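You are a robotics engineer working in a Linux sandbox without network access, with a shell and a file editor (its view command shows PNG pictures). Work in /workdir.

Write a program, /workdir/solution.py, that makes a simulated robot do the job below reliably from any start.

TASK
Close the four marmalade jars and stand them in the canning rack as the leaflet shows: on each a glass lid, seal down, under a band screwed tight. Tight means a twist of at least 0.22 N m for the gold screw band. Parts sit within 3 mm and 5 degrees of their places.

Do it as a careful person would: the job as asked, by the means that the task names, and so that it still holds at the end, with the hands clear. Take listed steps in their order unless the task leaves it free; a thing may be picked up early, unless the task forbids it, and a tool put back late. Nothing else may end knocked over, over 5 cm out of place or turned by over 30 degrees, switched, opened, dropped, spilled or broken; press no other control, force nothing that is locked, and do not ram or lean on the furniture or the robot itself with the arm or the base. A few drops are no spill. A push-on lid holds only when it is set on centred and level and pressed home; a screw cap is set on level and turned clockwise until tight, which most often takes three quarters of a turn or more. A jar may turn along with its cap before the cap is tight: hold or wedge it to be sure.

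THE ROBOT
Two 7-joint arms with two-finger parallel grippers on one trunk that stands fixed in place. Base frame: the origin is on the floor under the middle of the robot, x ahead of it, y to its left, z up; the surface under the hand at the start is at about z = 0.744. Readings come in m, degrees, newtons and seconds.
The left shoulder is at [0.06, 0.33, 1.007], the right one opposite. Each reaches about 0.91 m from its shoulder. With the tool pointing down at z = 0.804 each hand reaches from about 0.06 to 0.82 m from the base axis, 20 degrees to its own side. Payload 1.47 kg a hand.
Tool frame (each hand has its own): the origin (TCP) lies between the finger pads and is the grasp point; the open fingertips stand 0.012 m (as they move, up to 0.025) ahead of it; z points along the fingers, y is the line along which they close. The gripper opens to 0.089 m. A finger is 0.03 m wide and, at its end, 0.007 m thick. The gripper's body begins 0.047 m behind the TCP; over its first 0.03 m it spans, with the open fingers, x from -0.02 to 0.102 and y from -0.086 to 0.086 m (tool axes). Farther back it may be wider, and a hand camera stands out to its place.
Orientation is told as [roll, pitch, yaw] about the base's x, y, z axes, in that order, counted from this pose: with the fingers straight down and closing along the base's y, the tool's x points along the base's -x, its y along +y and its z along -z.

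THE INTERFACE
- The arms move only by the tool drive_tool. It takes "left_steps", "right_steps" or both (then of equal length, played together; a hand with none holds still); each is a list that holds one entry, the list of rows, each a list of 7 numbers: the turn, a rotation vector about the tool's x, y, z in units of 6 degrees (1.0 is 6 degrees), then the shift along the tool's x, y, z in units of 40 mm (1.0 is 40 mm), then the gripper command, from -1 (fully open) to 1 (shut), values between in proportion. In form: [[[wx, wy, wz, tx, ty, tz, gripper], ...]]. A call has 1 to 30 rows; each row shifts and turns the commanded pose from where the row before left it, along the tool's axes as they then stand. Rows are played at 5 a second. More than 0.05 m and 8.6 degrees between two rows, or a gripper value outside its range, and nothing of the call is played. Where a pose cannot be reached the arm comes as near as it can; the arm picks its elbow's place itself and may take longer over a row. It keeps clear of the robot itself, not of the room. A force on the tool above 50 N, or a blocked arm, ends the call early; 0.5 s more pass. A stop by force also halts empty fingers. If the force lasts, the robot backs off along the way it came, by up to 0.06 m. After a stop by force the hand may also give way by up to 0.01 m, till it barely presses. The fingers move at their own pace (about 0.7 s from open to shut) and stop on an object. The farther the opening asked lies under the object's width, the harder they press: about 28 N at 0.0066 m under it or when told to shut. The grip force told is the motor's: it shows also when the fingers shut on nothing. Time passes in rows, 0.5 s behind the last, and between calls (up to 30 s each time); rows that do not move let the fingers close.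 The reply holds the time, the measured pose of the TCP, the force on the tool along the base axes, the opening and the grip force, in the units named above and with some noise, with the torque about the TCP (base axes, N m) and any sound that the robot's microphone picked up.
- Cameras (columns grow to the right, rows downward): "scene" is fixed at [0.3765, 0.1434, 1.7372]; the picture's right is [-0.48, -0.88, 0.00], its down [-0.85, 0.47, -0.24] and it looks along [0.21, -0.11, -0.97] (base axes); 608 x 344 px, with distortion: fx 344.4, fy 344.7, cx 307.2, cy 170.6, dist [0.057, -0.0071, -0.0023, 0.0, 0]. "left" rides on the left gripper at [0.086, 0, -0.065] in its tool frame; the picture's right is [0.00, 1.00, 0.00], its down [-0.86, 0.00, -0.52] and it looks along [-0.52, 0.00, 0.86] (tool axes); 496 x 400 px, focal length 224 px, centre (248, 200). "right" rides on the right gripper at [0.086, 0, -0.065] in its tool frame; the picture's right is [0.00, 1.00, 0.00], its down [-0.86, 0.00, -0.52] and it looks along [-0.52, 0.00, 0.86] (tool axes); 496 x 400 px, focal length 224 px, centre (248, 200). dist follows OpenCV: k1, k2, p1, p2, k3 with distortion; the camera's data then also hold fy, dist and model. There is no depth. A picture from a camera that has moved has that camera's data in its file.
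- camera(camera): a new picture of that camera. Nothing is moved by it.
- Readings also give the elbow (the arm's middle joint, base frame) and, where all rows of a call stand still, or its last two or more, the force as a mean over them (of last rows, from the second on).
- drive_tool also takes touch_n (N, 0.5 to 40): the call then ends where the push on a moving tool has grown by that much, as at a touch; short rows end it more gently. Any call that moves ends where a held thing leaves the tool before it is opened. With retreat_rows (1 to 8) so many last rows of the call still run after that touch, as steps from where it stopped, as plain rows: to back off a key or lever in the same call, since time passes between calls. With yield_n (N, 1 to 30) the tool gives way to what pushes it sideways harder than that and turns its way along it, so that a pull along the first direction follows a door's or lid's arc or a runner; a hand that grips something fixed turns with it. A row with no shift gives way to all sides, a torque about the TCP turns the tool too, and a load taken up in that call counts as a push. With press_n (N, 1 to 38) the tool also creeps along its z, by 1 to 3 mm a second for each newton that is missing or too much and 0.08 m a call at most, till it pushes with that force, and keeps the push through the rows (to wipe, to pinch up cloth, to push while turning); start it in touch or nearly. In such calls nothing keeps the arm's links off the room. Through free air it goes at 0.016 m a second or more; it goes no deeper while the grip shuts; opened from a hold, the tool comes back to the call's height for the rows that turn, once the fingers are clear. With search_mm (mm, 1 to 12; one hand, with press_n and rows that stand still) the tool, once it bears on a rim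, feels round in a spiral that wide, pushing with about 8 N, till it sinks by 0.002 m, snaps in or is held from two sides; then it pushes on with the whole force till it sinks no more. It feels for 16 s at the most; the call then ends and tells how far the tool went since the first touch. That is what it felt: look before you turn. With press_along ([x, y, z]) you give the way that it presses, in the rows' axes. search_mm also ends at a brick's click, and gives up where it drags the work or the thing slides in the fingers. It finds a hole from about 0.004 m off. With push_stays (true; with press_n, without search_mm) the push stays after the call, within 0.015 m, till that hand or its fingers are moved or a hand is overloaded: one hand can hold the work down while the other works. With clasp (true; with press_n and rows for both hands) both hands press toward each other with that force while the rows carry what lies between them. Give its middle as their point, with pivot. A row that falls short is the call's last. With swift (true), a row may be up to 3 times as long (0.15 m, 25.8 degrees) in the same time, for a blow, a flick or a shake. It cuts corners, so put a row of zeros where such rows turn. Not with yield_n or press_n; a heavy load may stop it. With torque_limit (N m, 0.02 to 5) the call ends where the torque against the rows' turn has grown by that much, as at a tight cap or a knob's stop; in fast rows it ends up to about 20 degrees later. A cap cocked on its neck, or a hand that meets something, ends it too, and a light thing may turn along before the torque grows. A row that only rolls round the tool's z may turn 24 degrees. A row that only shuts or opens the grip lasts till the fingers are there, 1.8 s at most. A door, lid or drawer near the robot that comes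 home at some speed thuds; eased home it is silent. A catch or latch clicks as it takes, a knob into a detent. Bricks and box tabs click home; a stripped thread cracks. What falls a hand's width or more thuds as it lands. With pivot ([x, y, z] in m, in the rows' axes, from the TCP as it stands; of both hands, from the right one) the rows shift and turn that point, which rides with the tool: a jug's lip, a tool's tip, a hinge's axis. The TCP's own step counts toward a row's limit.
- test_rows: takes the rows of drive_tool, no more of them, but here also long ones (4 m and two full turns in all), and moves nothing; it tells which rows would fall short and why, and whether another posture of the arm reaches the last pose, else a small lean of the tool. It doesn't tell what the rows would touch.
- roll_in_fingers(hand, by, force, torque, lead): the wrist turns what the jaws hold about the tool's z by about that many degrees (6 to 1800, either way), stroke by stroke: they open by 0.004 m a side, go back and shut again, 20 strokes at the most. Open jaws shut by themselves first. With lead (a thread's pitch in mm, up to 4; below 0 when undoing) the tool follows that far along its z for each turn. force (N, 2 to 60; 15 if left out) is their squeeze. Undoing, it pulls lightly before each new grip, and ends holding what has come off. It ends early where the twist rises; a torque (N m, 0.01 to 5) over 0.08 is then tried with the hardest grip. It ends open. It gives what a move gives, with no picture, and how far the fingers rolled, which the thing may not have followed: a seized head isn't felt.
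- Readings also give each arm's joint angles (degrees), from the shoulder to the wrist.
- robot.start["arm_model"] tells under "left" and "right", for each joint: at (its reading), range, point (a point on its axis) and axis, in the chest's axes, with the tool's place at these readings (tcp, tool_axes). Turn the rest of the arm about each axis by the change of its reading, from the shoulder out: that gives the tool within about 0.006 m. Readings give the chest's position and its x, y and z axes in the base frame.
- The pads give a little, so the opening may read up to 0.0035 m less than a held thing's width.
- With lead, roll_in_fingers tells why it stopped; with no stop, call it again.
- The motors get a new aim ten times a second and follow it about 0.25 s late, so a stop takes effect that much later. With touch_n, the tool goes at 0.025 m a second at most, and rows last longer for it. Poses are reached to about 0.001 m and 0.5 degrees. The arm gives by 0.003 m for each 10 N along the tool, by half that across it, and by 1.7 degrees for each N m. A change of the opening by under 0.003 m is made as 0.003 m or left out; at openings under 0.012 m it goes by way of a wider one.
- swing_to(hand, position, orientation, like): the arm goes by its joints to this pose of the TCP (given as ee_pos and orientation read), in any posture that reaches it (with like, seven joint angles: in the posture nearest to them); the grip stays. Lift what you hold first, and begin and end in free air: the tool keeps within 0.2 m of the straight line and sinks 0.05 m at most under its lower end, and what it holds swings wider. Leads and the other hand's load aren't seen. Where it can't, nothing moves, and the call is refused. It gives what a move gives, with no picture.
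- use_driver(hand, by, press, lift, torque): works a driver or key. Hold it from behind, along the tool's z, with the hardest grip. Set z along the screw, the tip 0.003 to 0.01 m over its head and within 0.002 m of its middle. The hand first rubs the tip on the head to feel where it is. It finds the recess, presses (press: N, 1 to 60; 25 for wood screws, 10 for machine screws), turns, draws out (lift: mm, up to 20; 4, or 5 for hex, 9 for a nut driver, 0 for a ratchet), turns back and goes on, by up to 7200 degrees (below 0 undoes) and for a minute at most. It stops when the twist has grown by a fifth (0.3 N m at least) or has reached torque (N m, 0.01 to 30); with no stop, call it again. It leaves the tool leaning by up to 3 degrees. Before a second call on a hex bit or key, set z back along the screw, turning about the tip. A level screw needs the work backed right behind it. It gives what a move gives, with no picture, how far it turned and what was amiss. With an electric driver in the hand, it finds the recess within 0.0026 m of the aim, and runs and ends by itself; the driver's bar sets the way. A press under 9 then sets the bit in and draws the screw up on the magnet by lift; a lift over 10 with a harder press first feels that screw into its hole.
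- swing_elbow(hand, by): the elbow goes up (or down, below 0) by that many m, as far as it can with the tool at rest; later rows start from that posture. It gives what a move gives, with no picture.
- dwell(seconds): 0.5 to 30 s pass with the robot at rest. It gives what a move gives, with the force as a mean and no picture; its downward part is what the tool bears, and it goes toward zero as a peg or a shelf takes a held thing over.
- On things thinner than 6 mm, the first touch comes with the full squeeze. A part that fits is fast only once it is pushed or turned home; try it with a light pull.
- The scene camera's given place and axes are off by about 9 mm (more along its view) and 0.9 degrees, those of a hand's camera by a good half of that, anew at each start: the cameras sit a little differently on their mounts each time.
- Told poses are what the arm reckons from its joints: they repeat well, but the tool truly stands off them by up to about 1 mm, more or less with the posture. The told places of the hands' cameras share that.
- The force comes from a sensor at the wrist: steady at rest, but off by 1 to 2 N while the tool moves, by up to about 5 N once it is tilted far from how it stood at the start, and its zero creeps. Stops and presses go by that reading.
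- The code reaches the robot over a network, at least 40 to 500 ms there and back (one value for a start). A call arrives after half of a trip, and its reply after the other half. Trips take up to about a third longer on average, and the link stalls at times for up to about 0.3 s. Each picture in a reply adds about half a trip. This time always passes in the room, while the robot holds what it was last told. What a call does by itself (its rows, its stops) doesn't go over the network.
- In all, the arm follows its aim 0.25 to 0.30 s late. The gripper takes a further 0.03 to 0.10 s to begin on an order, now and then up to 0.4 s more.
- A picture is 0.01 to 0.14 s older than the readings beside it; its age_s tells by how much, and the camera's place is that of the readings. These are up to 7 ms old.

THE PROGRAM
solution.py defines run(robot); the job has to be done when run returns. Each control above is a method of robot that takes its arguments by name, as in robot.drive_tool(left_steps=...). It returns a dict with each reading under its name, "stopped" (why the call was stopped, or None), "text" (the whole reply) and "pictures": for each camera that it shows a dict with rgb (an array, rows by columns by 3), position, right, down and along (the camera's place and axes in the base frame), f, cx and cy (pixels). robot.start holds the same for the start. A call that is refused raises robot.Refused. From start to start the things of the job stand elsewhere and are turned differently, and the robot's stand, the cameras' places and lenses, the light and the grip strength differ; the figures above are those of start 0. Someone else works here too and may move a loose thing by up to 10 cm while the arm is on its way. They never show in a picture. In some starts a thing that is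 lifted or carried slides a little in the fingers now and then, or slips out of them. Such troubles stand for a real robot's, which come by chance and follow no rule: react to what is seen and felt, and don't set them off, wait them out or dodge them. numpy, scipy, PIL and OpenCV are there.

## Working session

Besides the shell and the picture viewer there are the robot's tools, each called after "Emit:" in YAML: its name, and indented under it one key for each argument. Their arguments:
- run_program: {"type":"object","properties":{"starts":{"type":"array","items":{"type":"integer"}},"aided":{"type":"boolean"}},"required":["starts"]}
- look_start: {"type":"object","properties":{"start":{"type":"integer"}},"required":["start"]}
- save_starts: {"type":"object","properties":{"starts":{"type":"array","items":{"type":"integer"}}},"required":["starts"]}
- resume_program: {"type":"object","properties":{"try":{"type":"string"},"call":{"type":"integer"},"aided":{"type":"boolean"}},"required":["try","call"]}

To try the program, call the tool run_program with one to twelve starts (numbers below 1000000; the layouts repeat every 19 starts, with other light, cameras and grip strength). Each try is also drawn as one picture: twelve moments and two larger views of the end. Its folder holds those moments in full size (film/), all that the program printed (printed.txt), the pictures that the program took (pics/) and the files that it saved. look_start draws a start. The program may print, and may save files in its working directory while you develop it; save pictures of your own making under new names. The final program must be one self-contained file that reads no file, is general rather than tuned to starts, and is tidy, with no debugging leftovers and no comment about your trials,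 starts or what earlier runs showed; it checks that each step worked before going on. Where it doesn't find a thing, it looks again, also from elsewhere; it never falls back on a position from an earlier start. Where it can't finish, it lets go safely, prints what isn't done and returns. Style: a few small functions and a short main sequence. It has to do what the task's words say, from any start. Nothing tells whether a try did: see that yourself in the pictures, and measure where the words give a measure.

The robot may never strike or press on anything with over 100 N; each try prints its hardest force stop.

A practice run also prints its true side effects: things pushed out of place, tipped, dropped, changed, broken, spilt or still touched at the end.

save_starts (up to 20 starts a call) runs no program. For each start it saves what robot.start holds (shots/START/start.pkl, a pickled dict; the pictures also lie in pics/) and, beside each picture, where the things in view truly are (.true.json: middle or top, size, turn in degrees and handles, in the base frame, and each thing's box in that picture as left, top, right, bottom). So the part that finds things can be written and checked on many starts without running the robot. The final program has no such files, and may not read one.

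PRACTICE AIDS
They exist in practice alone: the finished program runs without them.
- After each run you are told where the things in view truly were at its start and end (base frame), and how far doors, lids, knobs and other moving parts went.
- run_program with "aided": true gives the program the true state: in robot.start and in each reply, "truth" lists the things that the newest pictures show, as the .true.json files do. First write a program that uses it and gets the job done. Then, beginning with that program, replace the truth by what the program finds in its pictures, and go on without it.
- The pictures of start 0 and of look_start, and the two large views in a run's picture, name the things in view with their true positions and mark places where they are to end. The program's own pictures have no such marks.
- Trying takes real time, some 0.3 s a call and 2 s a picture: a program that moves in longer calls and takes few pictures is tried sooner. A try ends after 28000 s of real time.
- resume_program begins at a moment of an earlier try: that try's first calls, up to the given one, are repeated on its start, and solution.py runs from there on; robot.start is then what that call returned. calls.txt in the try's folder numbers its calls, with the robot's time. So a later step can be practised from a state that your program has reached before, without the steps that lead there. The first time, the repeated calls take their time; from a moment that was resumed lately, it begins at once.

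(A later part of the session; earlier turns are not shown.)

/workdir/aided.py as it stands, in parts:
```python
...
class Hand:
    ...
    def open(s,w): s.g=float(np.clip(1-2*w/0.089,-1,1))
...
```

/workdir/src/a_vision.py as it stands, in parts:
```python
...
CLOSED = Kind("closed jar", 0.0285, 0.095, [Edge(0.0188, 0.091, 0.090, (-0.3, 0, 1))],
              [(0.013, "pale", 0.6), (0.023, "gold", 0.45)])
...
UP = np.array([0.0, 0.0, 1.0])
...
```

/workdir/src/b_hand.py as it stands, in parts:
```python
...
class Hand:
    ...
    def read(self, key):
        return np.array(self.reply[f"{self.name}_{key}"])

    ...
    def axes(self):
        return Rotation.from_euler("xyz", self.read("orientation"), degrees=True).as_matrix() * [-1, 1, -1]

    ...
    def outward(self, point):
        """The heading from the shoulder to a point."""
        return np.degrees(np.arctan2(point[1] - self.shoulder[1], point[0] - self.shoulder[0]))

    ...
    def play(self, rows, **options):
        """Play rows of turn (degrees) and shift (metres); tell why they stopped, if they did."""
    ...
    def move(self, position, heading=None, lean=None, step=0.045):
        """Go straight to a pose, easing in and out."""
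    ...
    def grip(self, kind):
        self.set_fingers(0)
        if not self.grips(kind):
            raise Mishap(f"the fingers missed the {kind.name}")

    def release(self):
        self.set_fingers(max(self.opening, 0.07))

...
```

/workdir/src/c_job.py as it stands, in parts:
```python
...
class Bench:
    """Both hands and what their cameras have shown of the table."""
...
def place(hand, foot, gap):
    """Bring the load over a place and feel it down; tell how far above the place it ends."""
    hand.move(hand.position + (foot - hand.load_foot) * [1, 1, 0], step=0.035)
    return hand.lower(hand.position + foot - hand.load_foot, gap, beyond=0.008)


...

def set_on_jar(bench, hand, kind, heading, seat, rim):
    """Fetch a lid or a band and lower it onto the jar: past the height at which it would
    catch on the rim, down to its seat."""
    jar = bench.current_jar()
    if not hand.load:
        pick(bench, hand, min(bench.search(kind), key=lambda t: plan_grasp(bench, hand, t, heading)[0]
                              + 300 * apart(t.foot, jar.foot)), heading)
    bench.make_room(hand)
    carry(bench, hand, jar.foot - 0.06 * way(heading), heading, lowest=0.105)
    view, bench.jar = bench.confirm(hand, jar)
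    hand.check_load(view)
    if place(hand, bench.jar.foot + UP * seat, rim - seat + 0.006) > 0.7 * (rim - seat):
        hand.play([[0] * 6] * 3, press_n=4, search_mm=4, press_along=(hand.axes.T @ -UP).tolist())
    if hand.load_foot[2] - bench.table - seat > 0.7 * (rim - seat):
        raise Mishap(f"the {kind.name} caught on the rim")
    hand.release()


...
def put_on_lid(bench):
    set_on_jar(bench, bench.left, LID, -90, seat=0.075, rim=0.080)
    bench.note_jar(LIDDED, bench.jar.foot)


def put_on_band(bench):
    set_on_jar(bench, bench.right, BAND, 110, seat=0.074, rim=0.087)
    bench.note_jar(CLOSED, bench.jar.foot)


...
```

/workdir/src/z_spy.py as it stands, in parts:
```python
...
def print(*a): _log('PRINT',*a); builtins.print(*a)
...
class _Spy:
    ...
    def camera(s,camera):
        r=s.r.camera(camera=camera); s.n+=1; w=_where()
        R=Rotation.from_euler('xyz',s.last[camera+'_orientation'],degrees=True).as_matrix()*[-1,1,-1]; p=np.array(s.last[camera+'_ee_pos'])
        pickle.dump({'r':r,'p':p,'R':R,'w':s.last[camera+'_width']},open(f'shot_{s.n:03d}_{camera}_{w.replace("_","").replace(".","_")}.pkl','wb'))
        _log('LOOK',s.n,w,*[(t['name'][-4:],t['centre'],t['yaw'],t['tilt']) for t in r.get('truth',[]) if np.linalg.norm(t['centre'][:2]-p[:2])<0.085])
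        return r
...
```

View /workdir/v/a.png

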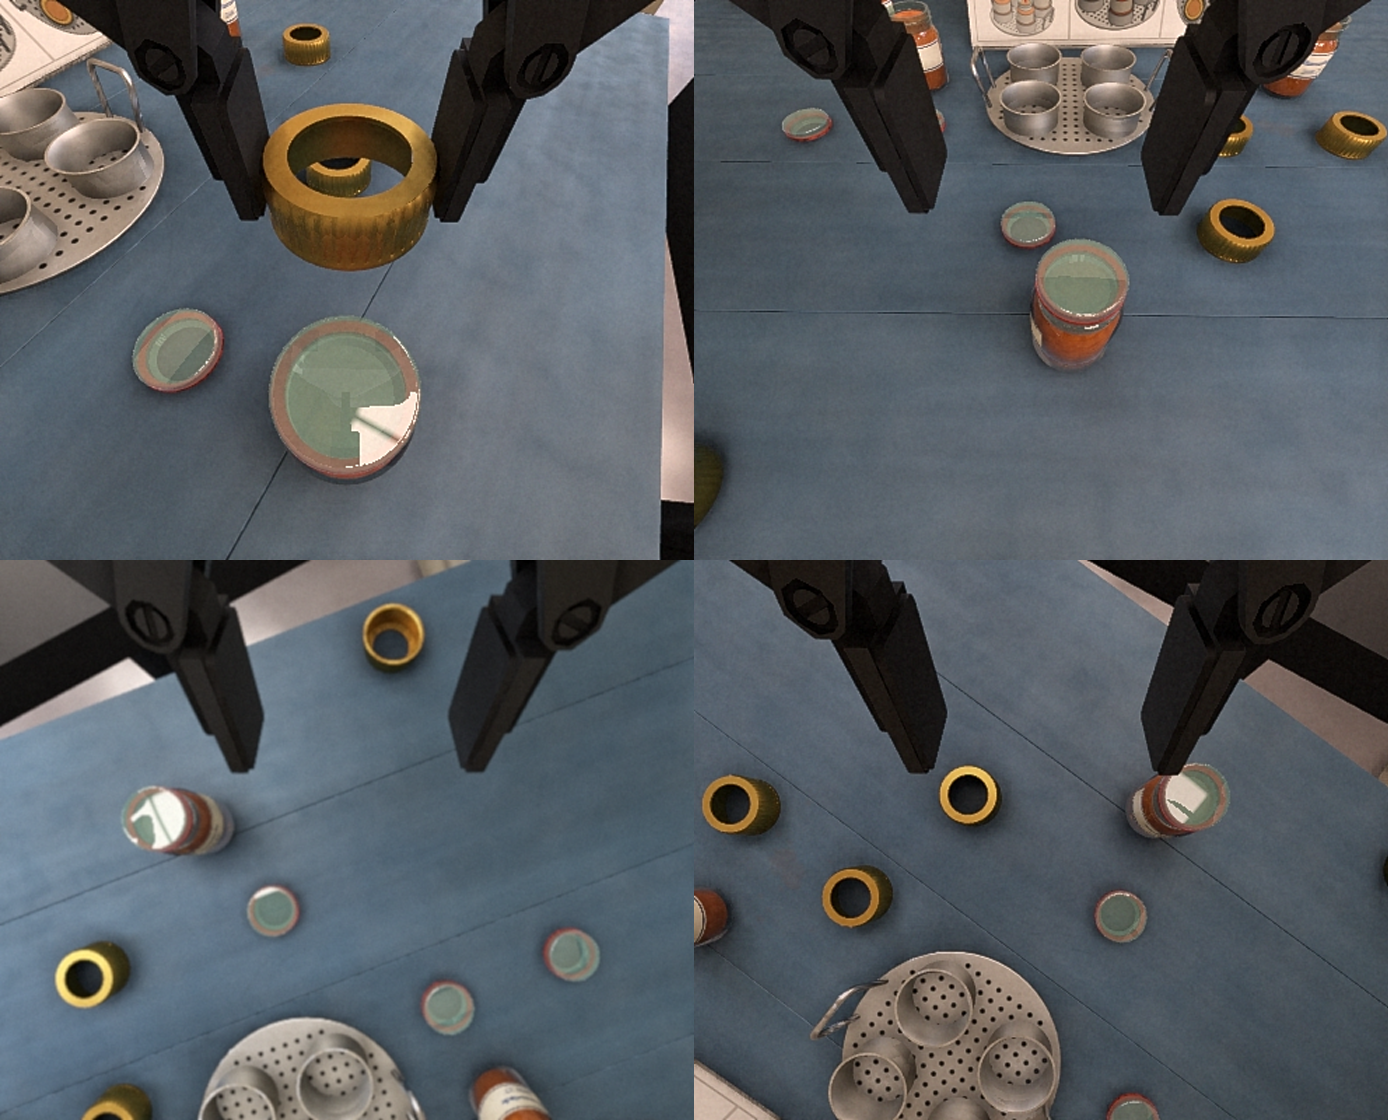

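View /workdir/runs/013_start1/film.png

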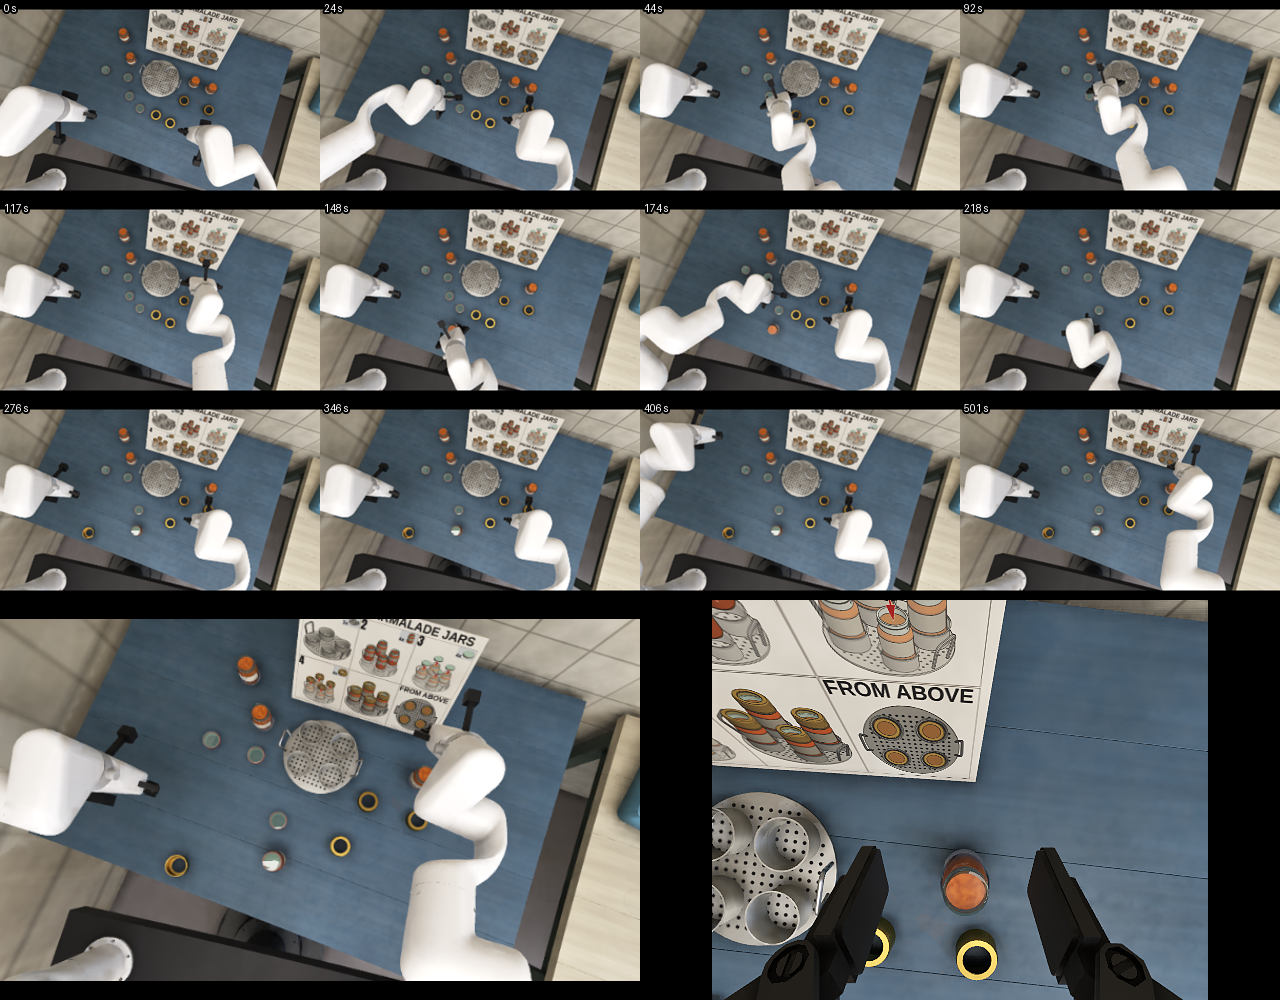

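```bash
cd /workdir && grep -n -E "^ *(1[01][0-9]|12[0-9])\b" runs/013_start1/calls.txt | cut -c1-220; echo; grep -n -A12 "PLACE ('band', np.float64(4.9" runs/013_start5/log.txt | cut -c1-260;  grep -n -B8 "PLACE ('band', np.float64(4.9" runs/013_start5/log.txt | cut -c1-260; cat mk
```

```text
100:100 178.3 s camera
101:101 179.9 s drive_tool
102:102 182.2 s drive_tool
103:103 184.3 s drive_tool
104:104 185.2 s drive_tool
105:105 185.3 s camera
106:106 187.2 s drive_tool
107:107 188.7 s drive_tool
108:108 189.9 s drive_tool
109:109 191.9 s drive_tool
110:110 193.1 s drive_tool
111:111 194.8 s drive_tool
112:112 197.5 s swing_to
113:113 201.1 s drive_tool
114:114 201.9 s drive_tool
115:115 202.1 s camera
116:116 204.1 s drive_tool
117:117 205.3 s drive_tool
118:118 207.6 s drive_tool
119:119 208.4 s drive_tool
120:120 208.6 s camera
121:121 210.4 s drive_tool
122:122 212.7 s drive_tool
123:123 214.3 s drive_tool
124:124 215.2 s drive_tool
125:125 215.3 s camera
126:126 217.7 s drive_tool
127:127 218.9 s drive_tool
128:128 220.2 s drive_tool
129:129 222.3 s drive_tool

368:PLACE ('band', np.float64(4.9), array([366.1,   1.2, 819.9]), array([-0. , -0. ,  4.9]))
369-r 701.3 put_on_band.set_on_jar.release.set_fingers [0.3663, 0.0011, 0.8525] [0.1, 0.0, -69.9] F [0.0, 0.1, 0.9] Tz -0.01 -0.01 w 0.0696 ey -0.27 [39, 6, 8, 130, -1, 44, -62]  
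370-r 704.3 run_band_down.move [0.3663, 0.0013, 0.8454] [-0.2, 0.1, -4.9] F [-0.3, 0.7, 0.4] Tz -0.01 -0.01 w 0.0696 ey -0.27 [34, 7, 13, 130, -2, 43, -126]  
371-r 706.4 run_band_down.grip.set_fingers [0.3664, 0.0013, 0.8456] [-0.2, 0.1, -5.0] F [0.0, 0.3, 0.6] Tz -0.01 0.0 w 0.0568 ey -0.27 [34, 7, 13, 130, -2, 43, -126]  
372-r 710.5 run_band_down [0.367, 0.0024, 0.8428] [0.1, 0.0, 98.8] F [-2.3, 1.2, 5.8] Tz -0.01 0.03 w 0.0568 ey -0.26 [48, 7, -1, 130, 0, 42, 128]  
373-r 712.4 run_band_down.release.set_fingers [0.367, 0.0023, 0.8428] [0.0, 0.0, 98.7] F [0.0, 0.3, 0.5] Tz -0.01 -0.02 w 0.0696 ey -0.26 [48, 7, -1, 131, 0, 42, 128]  
374-r 716.8 run_band_down.move [0.3665, 0.0007, 0.8413] [0.0, -0.1, -125.0] F [0.0, 0.2, 0.4] Tz -0.01 -0.01 w 0.0696 ey -0.27 [37, 7, 10, 131, -2, 42, -6]  
375-r 721.0 run_band_down.move [0.3669, 0.0007, 0.8427] [-0.2, 0.1, -4.0] F [-0.5, 0.1, 0.6] Tz 0.0 0.0 w 0.0696 ey -0.27 [28, 8, 20, 131, -4, 43, -126]  
376-r 723.0 run_band_down.grip.set_fingers [0.367, 0.001, 0.8431] [-0.2, 0.1, -4.1] F [-0.2, 0.4, 0.9] Tz -0.01 0.0 w 0.0548 ey -0.27 [28, 8, 20, 131, -4, 43, -126]  
377-r 727.3 run_band_down [0.3679, 0.0019, 0.841] [-0.2, 0.0, 99.6] F [0.4, 1.8, 5.1] Tz -0.01 0.06 w 0.0548 ey -0.27 [44, 7, 3, 131, -1, 42, 128]  
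378-r 729.1 run_band_down.release.set_fingers [0.3677, 0.0019, 0.8409] [-0.3, 0.0, 99.4] F [-0.6, 0.4, 0.7] Tz 0.0 0.0 w 0.07 ey -0.27 [44, 7, 3, 131, -1, 42, 128]  
379-r 730.9 run_band_down.rise.move [0.3669, 0.0009, 0.8925] [0.4, 0.0, 99.9] F [-0.2, 0.2, 0.6] Tz -0.01 -0.01 w 0.07 ey -0.28 [44, 2, 4, 127, 0, 51, 127]  
380-r 737.0 tighten.hold_jar.move [0.3868, -0.0763, 0.8963] [-0.2, 29.7, -75.2] F [-0.6, 0.3, 0.9] Tz 0.0 -0.04 w 0.0779 ey -0.38 [84, -14, -57, 143, 26, 42, -97]  
360-r 689.5 put_on_band.set_on_jar.carry.move [0.3856, -0.0558, 0.8762] [0.1, 0.0, -69.9] F [-0.2, 0.2, 0.8] Tz -0.01 -0.01 w 0.0564 ey -0.3 [36, -1, 4, 134, 0, 47, -70]  
361-r 690.7 put_on_band.set_on_jar.confirm.look [0.3859, -0.0555, 0.8763] [0.1, 0.0, -69.9] F [-0.2, 0.3, 0.4] Tz 0.0 -0.01 w 0.0564 ey -0.3 [36, -1, 4, 134, 0, 47, -70]  
362-LOOK 51 put_on_band.set_on_jar.confirm.look (' lid', [0.366, 0.001, 0.829], -115.0, 0) (' jar', [0.365, 0.001, 0.787], -23.0, 0) ('band', [0.385, -0.054, 0.861], -64.0, 0)
363-SIGHT ('band', array([ 0.5,  0.1, 26.3]), array([ 0.2, -0. , 27.3]), array([ 0.6, -0.5, 26.2]))
364-r 694.4 put_on_band.set_on_jar.place.move [0.3658, 0.0011, 0.876] [0.1, 0.0, -69.9] F [-0.1, 0.3, 0.8] Tz -0.01 -0.02 w 0.0564 ey -0.28 [39, 3, 8, 129, -1, 48, -62]  
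365-r 696.0 put_on_band.set_on_jar.place.lower.move [0.3663, 0.0011, 0.8751] [0.1, 0.0, -69.9] F [-0.6, 0.3, 0.6] Tz -0.01 -0.01 w 0.0564 ey -0.28 [39, 3, 8, 129, -1, 47, -62]  
366-r 697.6 put_on_band.set_on_jar.place.lower.move [0.3664, 0.0012, 0.8658] [0.1, 0.0, -69.9] F [-0.2, 0.1, 0.6] Tz 0.0 0.0 w 0.0564 ey -0.28 [39, 4, 8, 130, -1, 46, -62]  
367-r 699.9 put_on_band.set_on_jar.place.lower [0.3661, 0.0009, 0.8521] [0.1, 0.0, -69.9] F [-0.2, 0.0, 0.6] Tz -0.01 -0.01 w 0.0564 ey -0.27 [39, 6, 8, 130, -1, 44, -62] stopped in row 6 (right hand): the force on the tool changed by as much as was asked 
368:PLACE ('band', np.float64(4.9), array([366.1,   1.2, 819.9]), array([-0. , -0. ,  4.9]))
#!/bin/sh
cd /workdir; cat src/a_vision.py src/b_hand.py src/c_job.py > solution.py
for f in "$@"; do cat src/$f.py >> solution.py; done
python3 -c "import solution"
```

```bash
cd /workdir && cat > src/x_exp.py <<'E'

def _t(robot,tag,cam='right'):
    r=robot.camera(camera=cam)
    builtins.print(tag,[(t['name'][-4:],t['centre'],t['yaw'],t['tilt']) for t in r.get('truth',[]) if np.linalg.norm(np.array(t['centre'][:2])-[0.4,0])<0.06])
def run(robot):
    robot=_Spy(robot)
    b=Bench(robot); b.table=0.7329; h=b.right; h.opening=0
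    _t(robot,'placed')
    h.release(); _t(robot,'released')
    foot=np.array([0.4004,0.0007,b.table]); heading=h.outward(foot)+128
    h.move(foot+UP*0.099,heading,0); _t(robot,'moved')
    h.grip(CLOSED); _t(robot,'gripped')
    for i in range(4):
        h.play([[0, 0, 16, 0, 0, 0]] * 4, press_n=6, torque_limit=0.2); _t(robot,'turned')
    h.release(); _t(robot,'released')
E
./mk z_spy x_exp
```

```text
(no output)
```

Emit:
resume_program:
  try: "013_start1"
  call: 129
  aided: true

```text
start 1: the program ran to its end; ended at 238 s after 17 calls; force stops 0; side effects: none; picture: runs/014_start1/film.png
truly, at the start (base frame, m): canning rack middle [0.709, -0.073, 0.761], turned -99.0 degrees; marmalade jar middle [0.892, 0.177, 0.773], turned -118.0 degrees; glass jar lid middle [0.516, -0.003, 0.74], turned -103.0 degrees; marmalade jar middle [0.77, 0.107, 0.773], turned -125.0 degrees; glass jar lid middle [0.669, 0.104, 0.74], turned -114.0 degrees; marmalade jar middle [0.719, -0.259, 0.773], turned -89.0 degrees; glass jar lid middle [0.569, 0.07, 0.74], turned -85.0 degrees; marmalade jar middle [0.704, -0.354, 0.773], turned -87.0 degrees; glass jar lid middle [0.683, 0.235, 0.74], turned -64.0 degrees; gold screw band middle [0.501, -0.097, 0.744], turned -102.0 degrees; gold screw band middle [0.611, -0.228, 0.744], turned -107.0 degrees; gold screw band middle [0.59, -0.369, 0.744], turned -89.0 degrees; gold screw band middle [0.476, -0.181, 0.744], turned -85.0 degrees
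truly, at the end (base frame, m): canning rack middle [0.709, -0.073, 0.761], turned -99.0 degrees; marmalade jar middle [0.892, 0.177, 0.773], turned -118.0 degrees; glass jar lid middle [0.505, 0.0, 0.74], turned -104.0 degrees; marmalade jar middle [0.77, 0.107, 0.773], turned -125.0 degrees; glass jar lid middle [0.669, 0.104, 0.74], turned -114.0 degrees; marmalade jar middle [0.401, 0.001, 0.773], turned 155.0 degrees; glass jar lid middle [0.4, 0.001, 0.815], turned 77.0 degrees; marmalade jar middle [0.704, -0.354, 0.773], turned -87.0 degrees; glass jar lid middle [0.683, 0.235, 0.74], turned -64.0 degrees; gold screw band middle [0.434, -0.089, 0.752], turned 9.0 degrees; gold screw band middle [0.611, -0.228, 0.744], turned -107.0 degrees; gold screw band middle [0.59, -0.369, 0.744], turned -89.0 degrees; gold screw band middle [0.476, -0.181, 0.744], turned -85.0 degrees
placed [(' jar', [0.4, 0.0, 0.773], -16.0, 0), (' lid', [0.4, 0.001, 0.815], -88.0, 0), ('band', [0.401, 0.002, 0.824], -94.0, 1)]
released [(' jar', [0.4, 0.001, 0.773], -16.0, 0), (' lid', [0.401, 0.001, 0.815], -88.0, 0), ('band', [0.408, 0.005, 0.821], -119.0, 35)]
moved [(' jar', [0.398, 0.001, 0.773], -12.0, 0), (' lid', [0.399, 0.001, 0.815], -84.0, 0), ('band', [0.404, 0.005, 0.821], -116.0, 30)]
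gripped [(' jar', [0.398, 0.0, 0.774], -12.0, 1), (' lid', [0.399, -0.001, 0.816], -83.0, 1), ('band', [0.403, 0.001, 0.822], -116.0, 27)]
turned [(' jar', [0.397, 0.002, 0.773], -68.0, 0), (' lid', [0.398, 0.002, 0.815], -143.0, 0), ('band', [0.402, -0.002, 0.821], -179.0, 28)]
turned [(' jar', [0.402, 0.004, 0.773], -104.0, 0), (' lid', [0.402, 0.003, 0.815], -180.0, 0), ('band', [0.399, -0.001, 0.824], 120.0, 23)]
turned [(' jar', [0.403, 0.0, 0.773], -141.0, 0), (' lid', [0.402, 0.0, 0.815], 141.0, 0), ('band', [0.399, 0.001, 0.819], 56.0, 23)]
turned [(' jar', [0.401, 0.0, 0.773], 156.0, 0), (' lid', [0.401, 0.001, 0.815], 78.0, 0), ('band', [0.401, 0.004, 0.819], -8.0, 23)]
released [(' jar', [0.401, 0.001, 0.773], 155.0, 0), (' lid', [0.4, 0.001, 0.815], 77.0, 0)]
```

```bash
cd /workdir && cat > src/x_exp.py <<'E'

def _t(robot,tag,cam='right'):
    r=robot.camera(camera=cam)
    builtins.print(tag,[(t['name'][-4:],t['centre'],t['yaw'],t['tilt']) for t in r.get('truth',[]) if np.linalg.norm(np.array(t['centre'][:2])-[0.4,0])<0.06])
def run(robot):
    robot=_Spy(robot)
    b=Bench(robot); b.table=0.7329; h=b.right; h.opening=0
    h.play([[0] * 6] * 3, press_n=4, search_mm=3, press_along=(h.axes.T @ -UP).tolist())
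    builtins.print(h.reply['text'])
    _t(robot,'searched')
    h.release(); _t(robot,'released')
E
./mk z_spy x_exp
```

```text
(no output)
```

Emit:
resume_program:
  try: "013_start1"
  call: 129
  aided: true

```text
start 1: the program ran to its end; ended at 227 s after 4 calls; force stops 0; side effects: none; picture: runs/015_start1/film.png
truly, at the start (base frame, m): canning rack middle [0.709, -0.073, 0.761], turned -99.0 degrees; marmalade jar middle [0.892, 0.177, 0.773], turned -118.0 degrees; glass jar lid middle [0.516, -0.003, 0.74], turned -103.0 degrees; marmalade jar middle [0.77, 0.107, 0.773], turned -125.0 degrees; glass jar lid middle [0.669, 0.104, 0.74], turned -114.0 degrees; marmalade jar middle [0.719, -0.259, 0.773], turned -89.0 degrees; glass jar lid middle [0.569, 0.07, 0.74], turned -85.0 degrees; marmalade jar middle [0.704, -0.354, 0.773], turned -87.0 degrees; glass jar lid middle [0.683, 0.235, 0.74], turned -64.0 degrees; gold screw band middle [0.501, -0.097, 0.744], turned -102.0 degrees; gold screw band middle [0.611, -0.228, 0.744], turned -107.0 degrees; gold screw band middle [0.59, -0.369, 0.744], turned -89.0 degrees; gold screw band middle [0.476, -0.181, 0.744], turned -85.0 degrees
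truly, at the end (base frame, m): canning rack middle [0.709, -0.073, 0.761], turned -99.0 degrees; marmalade jar middle [0.892, 0.177, 0.773], turned -118.0 degrees; glass jar lid middle [0.505, 0.0, 0.74], turned -104.0 degrees; marmalade jar middle [0.77, 0.107, 0.773], turned -125.0 degrees; glass jar lid middle [0.669, 0.104, 0.74], turned -114.0 degrees; marmalade jar middle [0.401, 0.001, 0.773], turned -16.0 degrees; glass jar lid middle [0.401, 0.002, 0.815], turned -88.0 degrees; marmalade jar middle [0.704, -0.354, 0.773], turned -87.0 degrees; glass jar lid middle [0.683, 0.235, 0.74], turned -64.0 degrees; gold screw band middle [0.401, 0.001, 0.818], turned -94.0 degrees; gold screw band middle [0.611, -0.228, 0.744], turned -107.0 degrees; gold screw band middle [0.59, -0.369, 0.744], turned -89.0 degrees; gold screw band middle [0.476, -0.181, 0.744], turned -85.0 degrees
time_s: 225.4
left_ee_pos: [0.5002, 0.2992, 0.9328]
left_orientation: [0.0, 0.1, -180.0]
left_wrist_force: [-0.2, -0.2, 0.3]
left_mean force: [-0.22, -0.14, 0.36]
left_ft_torque: [0.04, -0.03, 0.01]
left_width: 0.0697
left_grip_force: 0.0
left_joint angles: [12.3, -3.2, -8.2, 126.5, -0.5, 56.6, 4.5]
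left_elbow: [0.0962, 0.33, 1.3019]
right_ee_pos: [0.4015, -0.0003, 0.8341]
right_orientation: [-0.1, 0.4, -69.9]
right_wrist_force: [0.4, -0.1, 0.0]
right_mean force: [-0.03, -0.62, 2.67]
right_ft_torque: [0.03, -0.02, 0.01]
right_width: 0.0563
right_grip_force: 27.8
right_joint angles: [40.1, 11.9, 3.8, 126.1, -0.6, 42.0, -65.7]
right_elbow: [0.143, -0.256, 1.2829]
right joints allow a turn about the tool's z of: [250.0, -110.0]
the right tool went since the first touch: [0.0005, -0.0007, -0.0058]
chest position: [0.0002, -0.0001, 1.007]
chest axes: [[1.0, 0.0, 0.0], [0.0, 1.0, 0.0], [0.0, 0.0, 1.0]]
stopped in row 3 (right hand): it sank and bears again, or is held from two sides; the commanded pose is now the measured one
searched [(' jar', [0.401, 0.001, 0.773], -16.0, 0), (' lid', [0.401, 0.002, 0.815], -88.0, 0), ('band', [0.401, 0.001, 0.818], -94.0, 0)]
released [(' jar', [0.401, 0.001, 0.773], -16.0, 0), (' lid', [0.401, 0.002, 0.815], -88.0, 0), ('band', [0.401, 0.001, 0.818], -94.0, 0)]
```

```bash
cd /workdir && python3 - <<'E'
p='src/c_job.py'; s=open(p).read()
s=s.replace('''def set_on_jar(bench, hand, kind, heading, seat, rim):
    """Fetch a lid or a band and lower it onto the jar: past the height at which it would
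    catch on the rim, down to its seat."""''','''def set_on_jar(bench, hand, kind, heading, seat):
    """Fetch a lid or a band and lower it onto the jar, down to the height of its seat."""''')
s=s.replace('''    if place(hand, bench.jar.foot + UP * seat, rim - seat + 0.006) > 0.7 * (rim - seat):
        hand.play([[0] * 6] * 3, press_n=4, search_mm=4,''','''    if place(hand, bench.jar.foot + UP * seat, jar.kind.height - seat + 0.005) > 0.0025:
        hand.play([[0] * 6] * 3, press_n=4, search_mm=3,''')
s=s.replace("seat > 0.7 * (rim - seat):","seat > 0.0025:").replace(", rim=0.080","").replace(", rim=0.087","")
open(p,'w').write(s)
E
./mk z_spy; df -h . | tail -1; du -sh runs
```

```text
/dev/vda        252G  2.3G   79G   3% /
867M	runs
```

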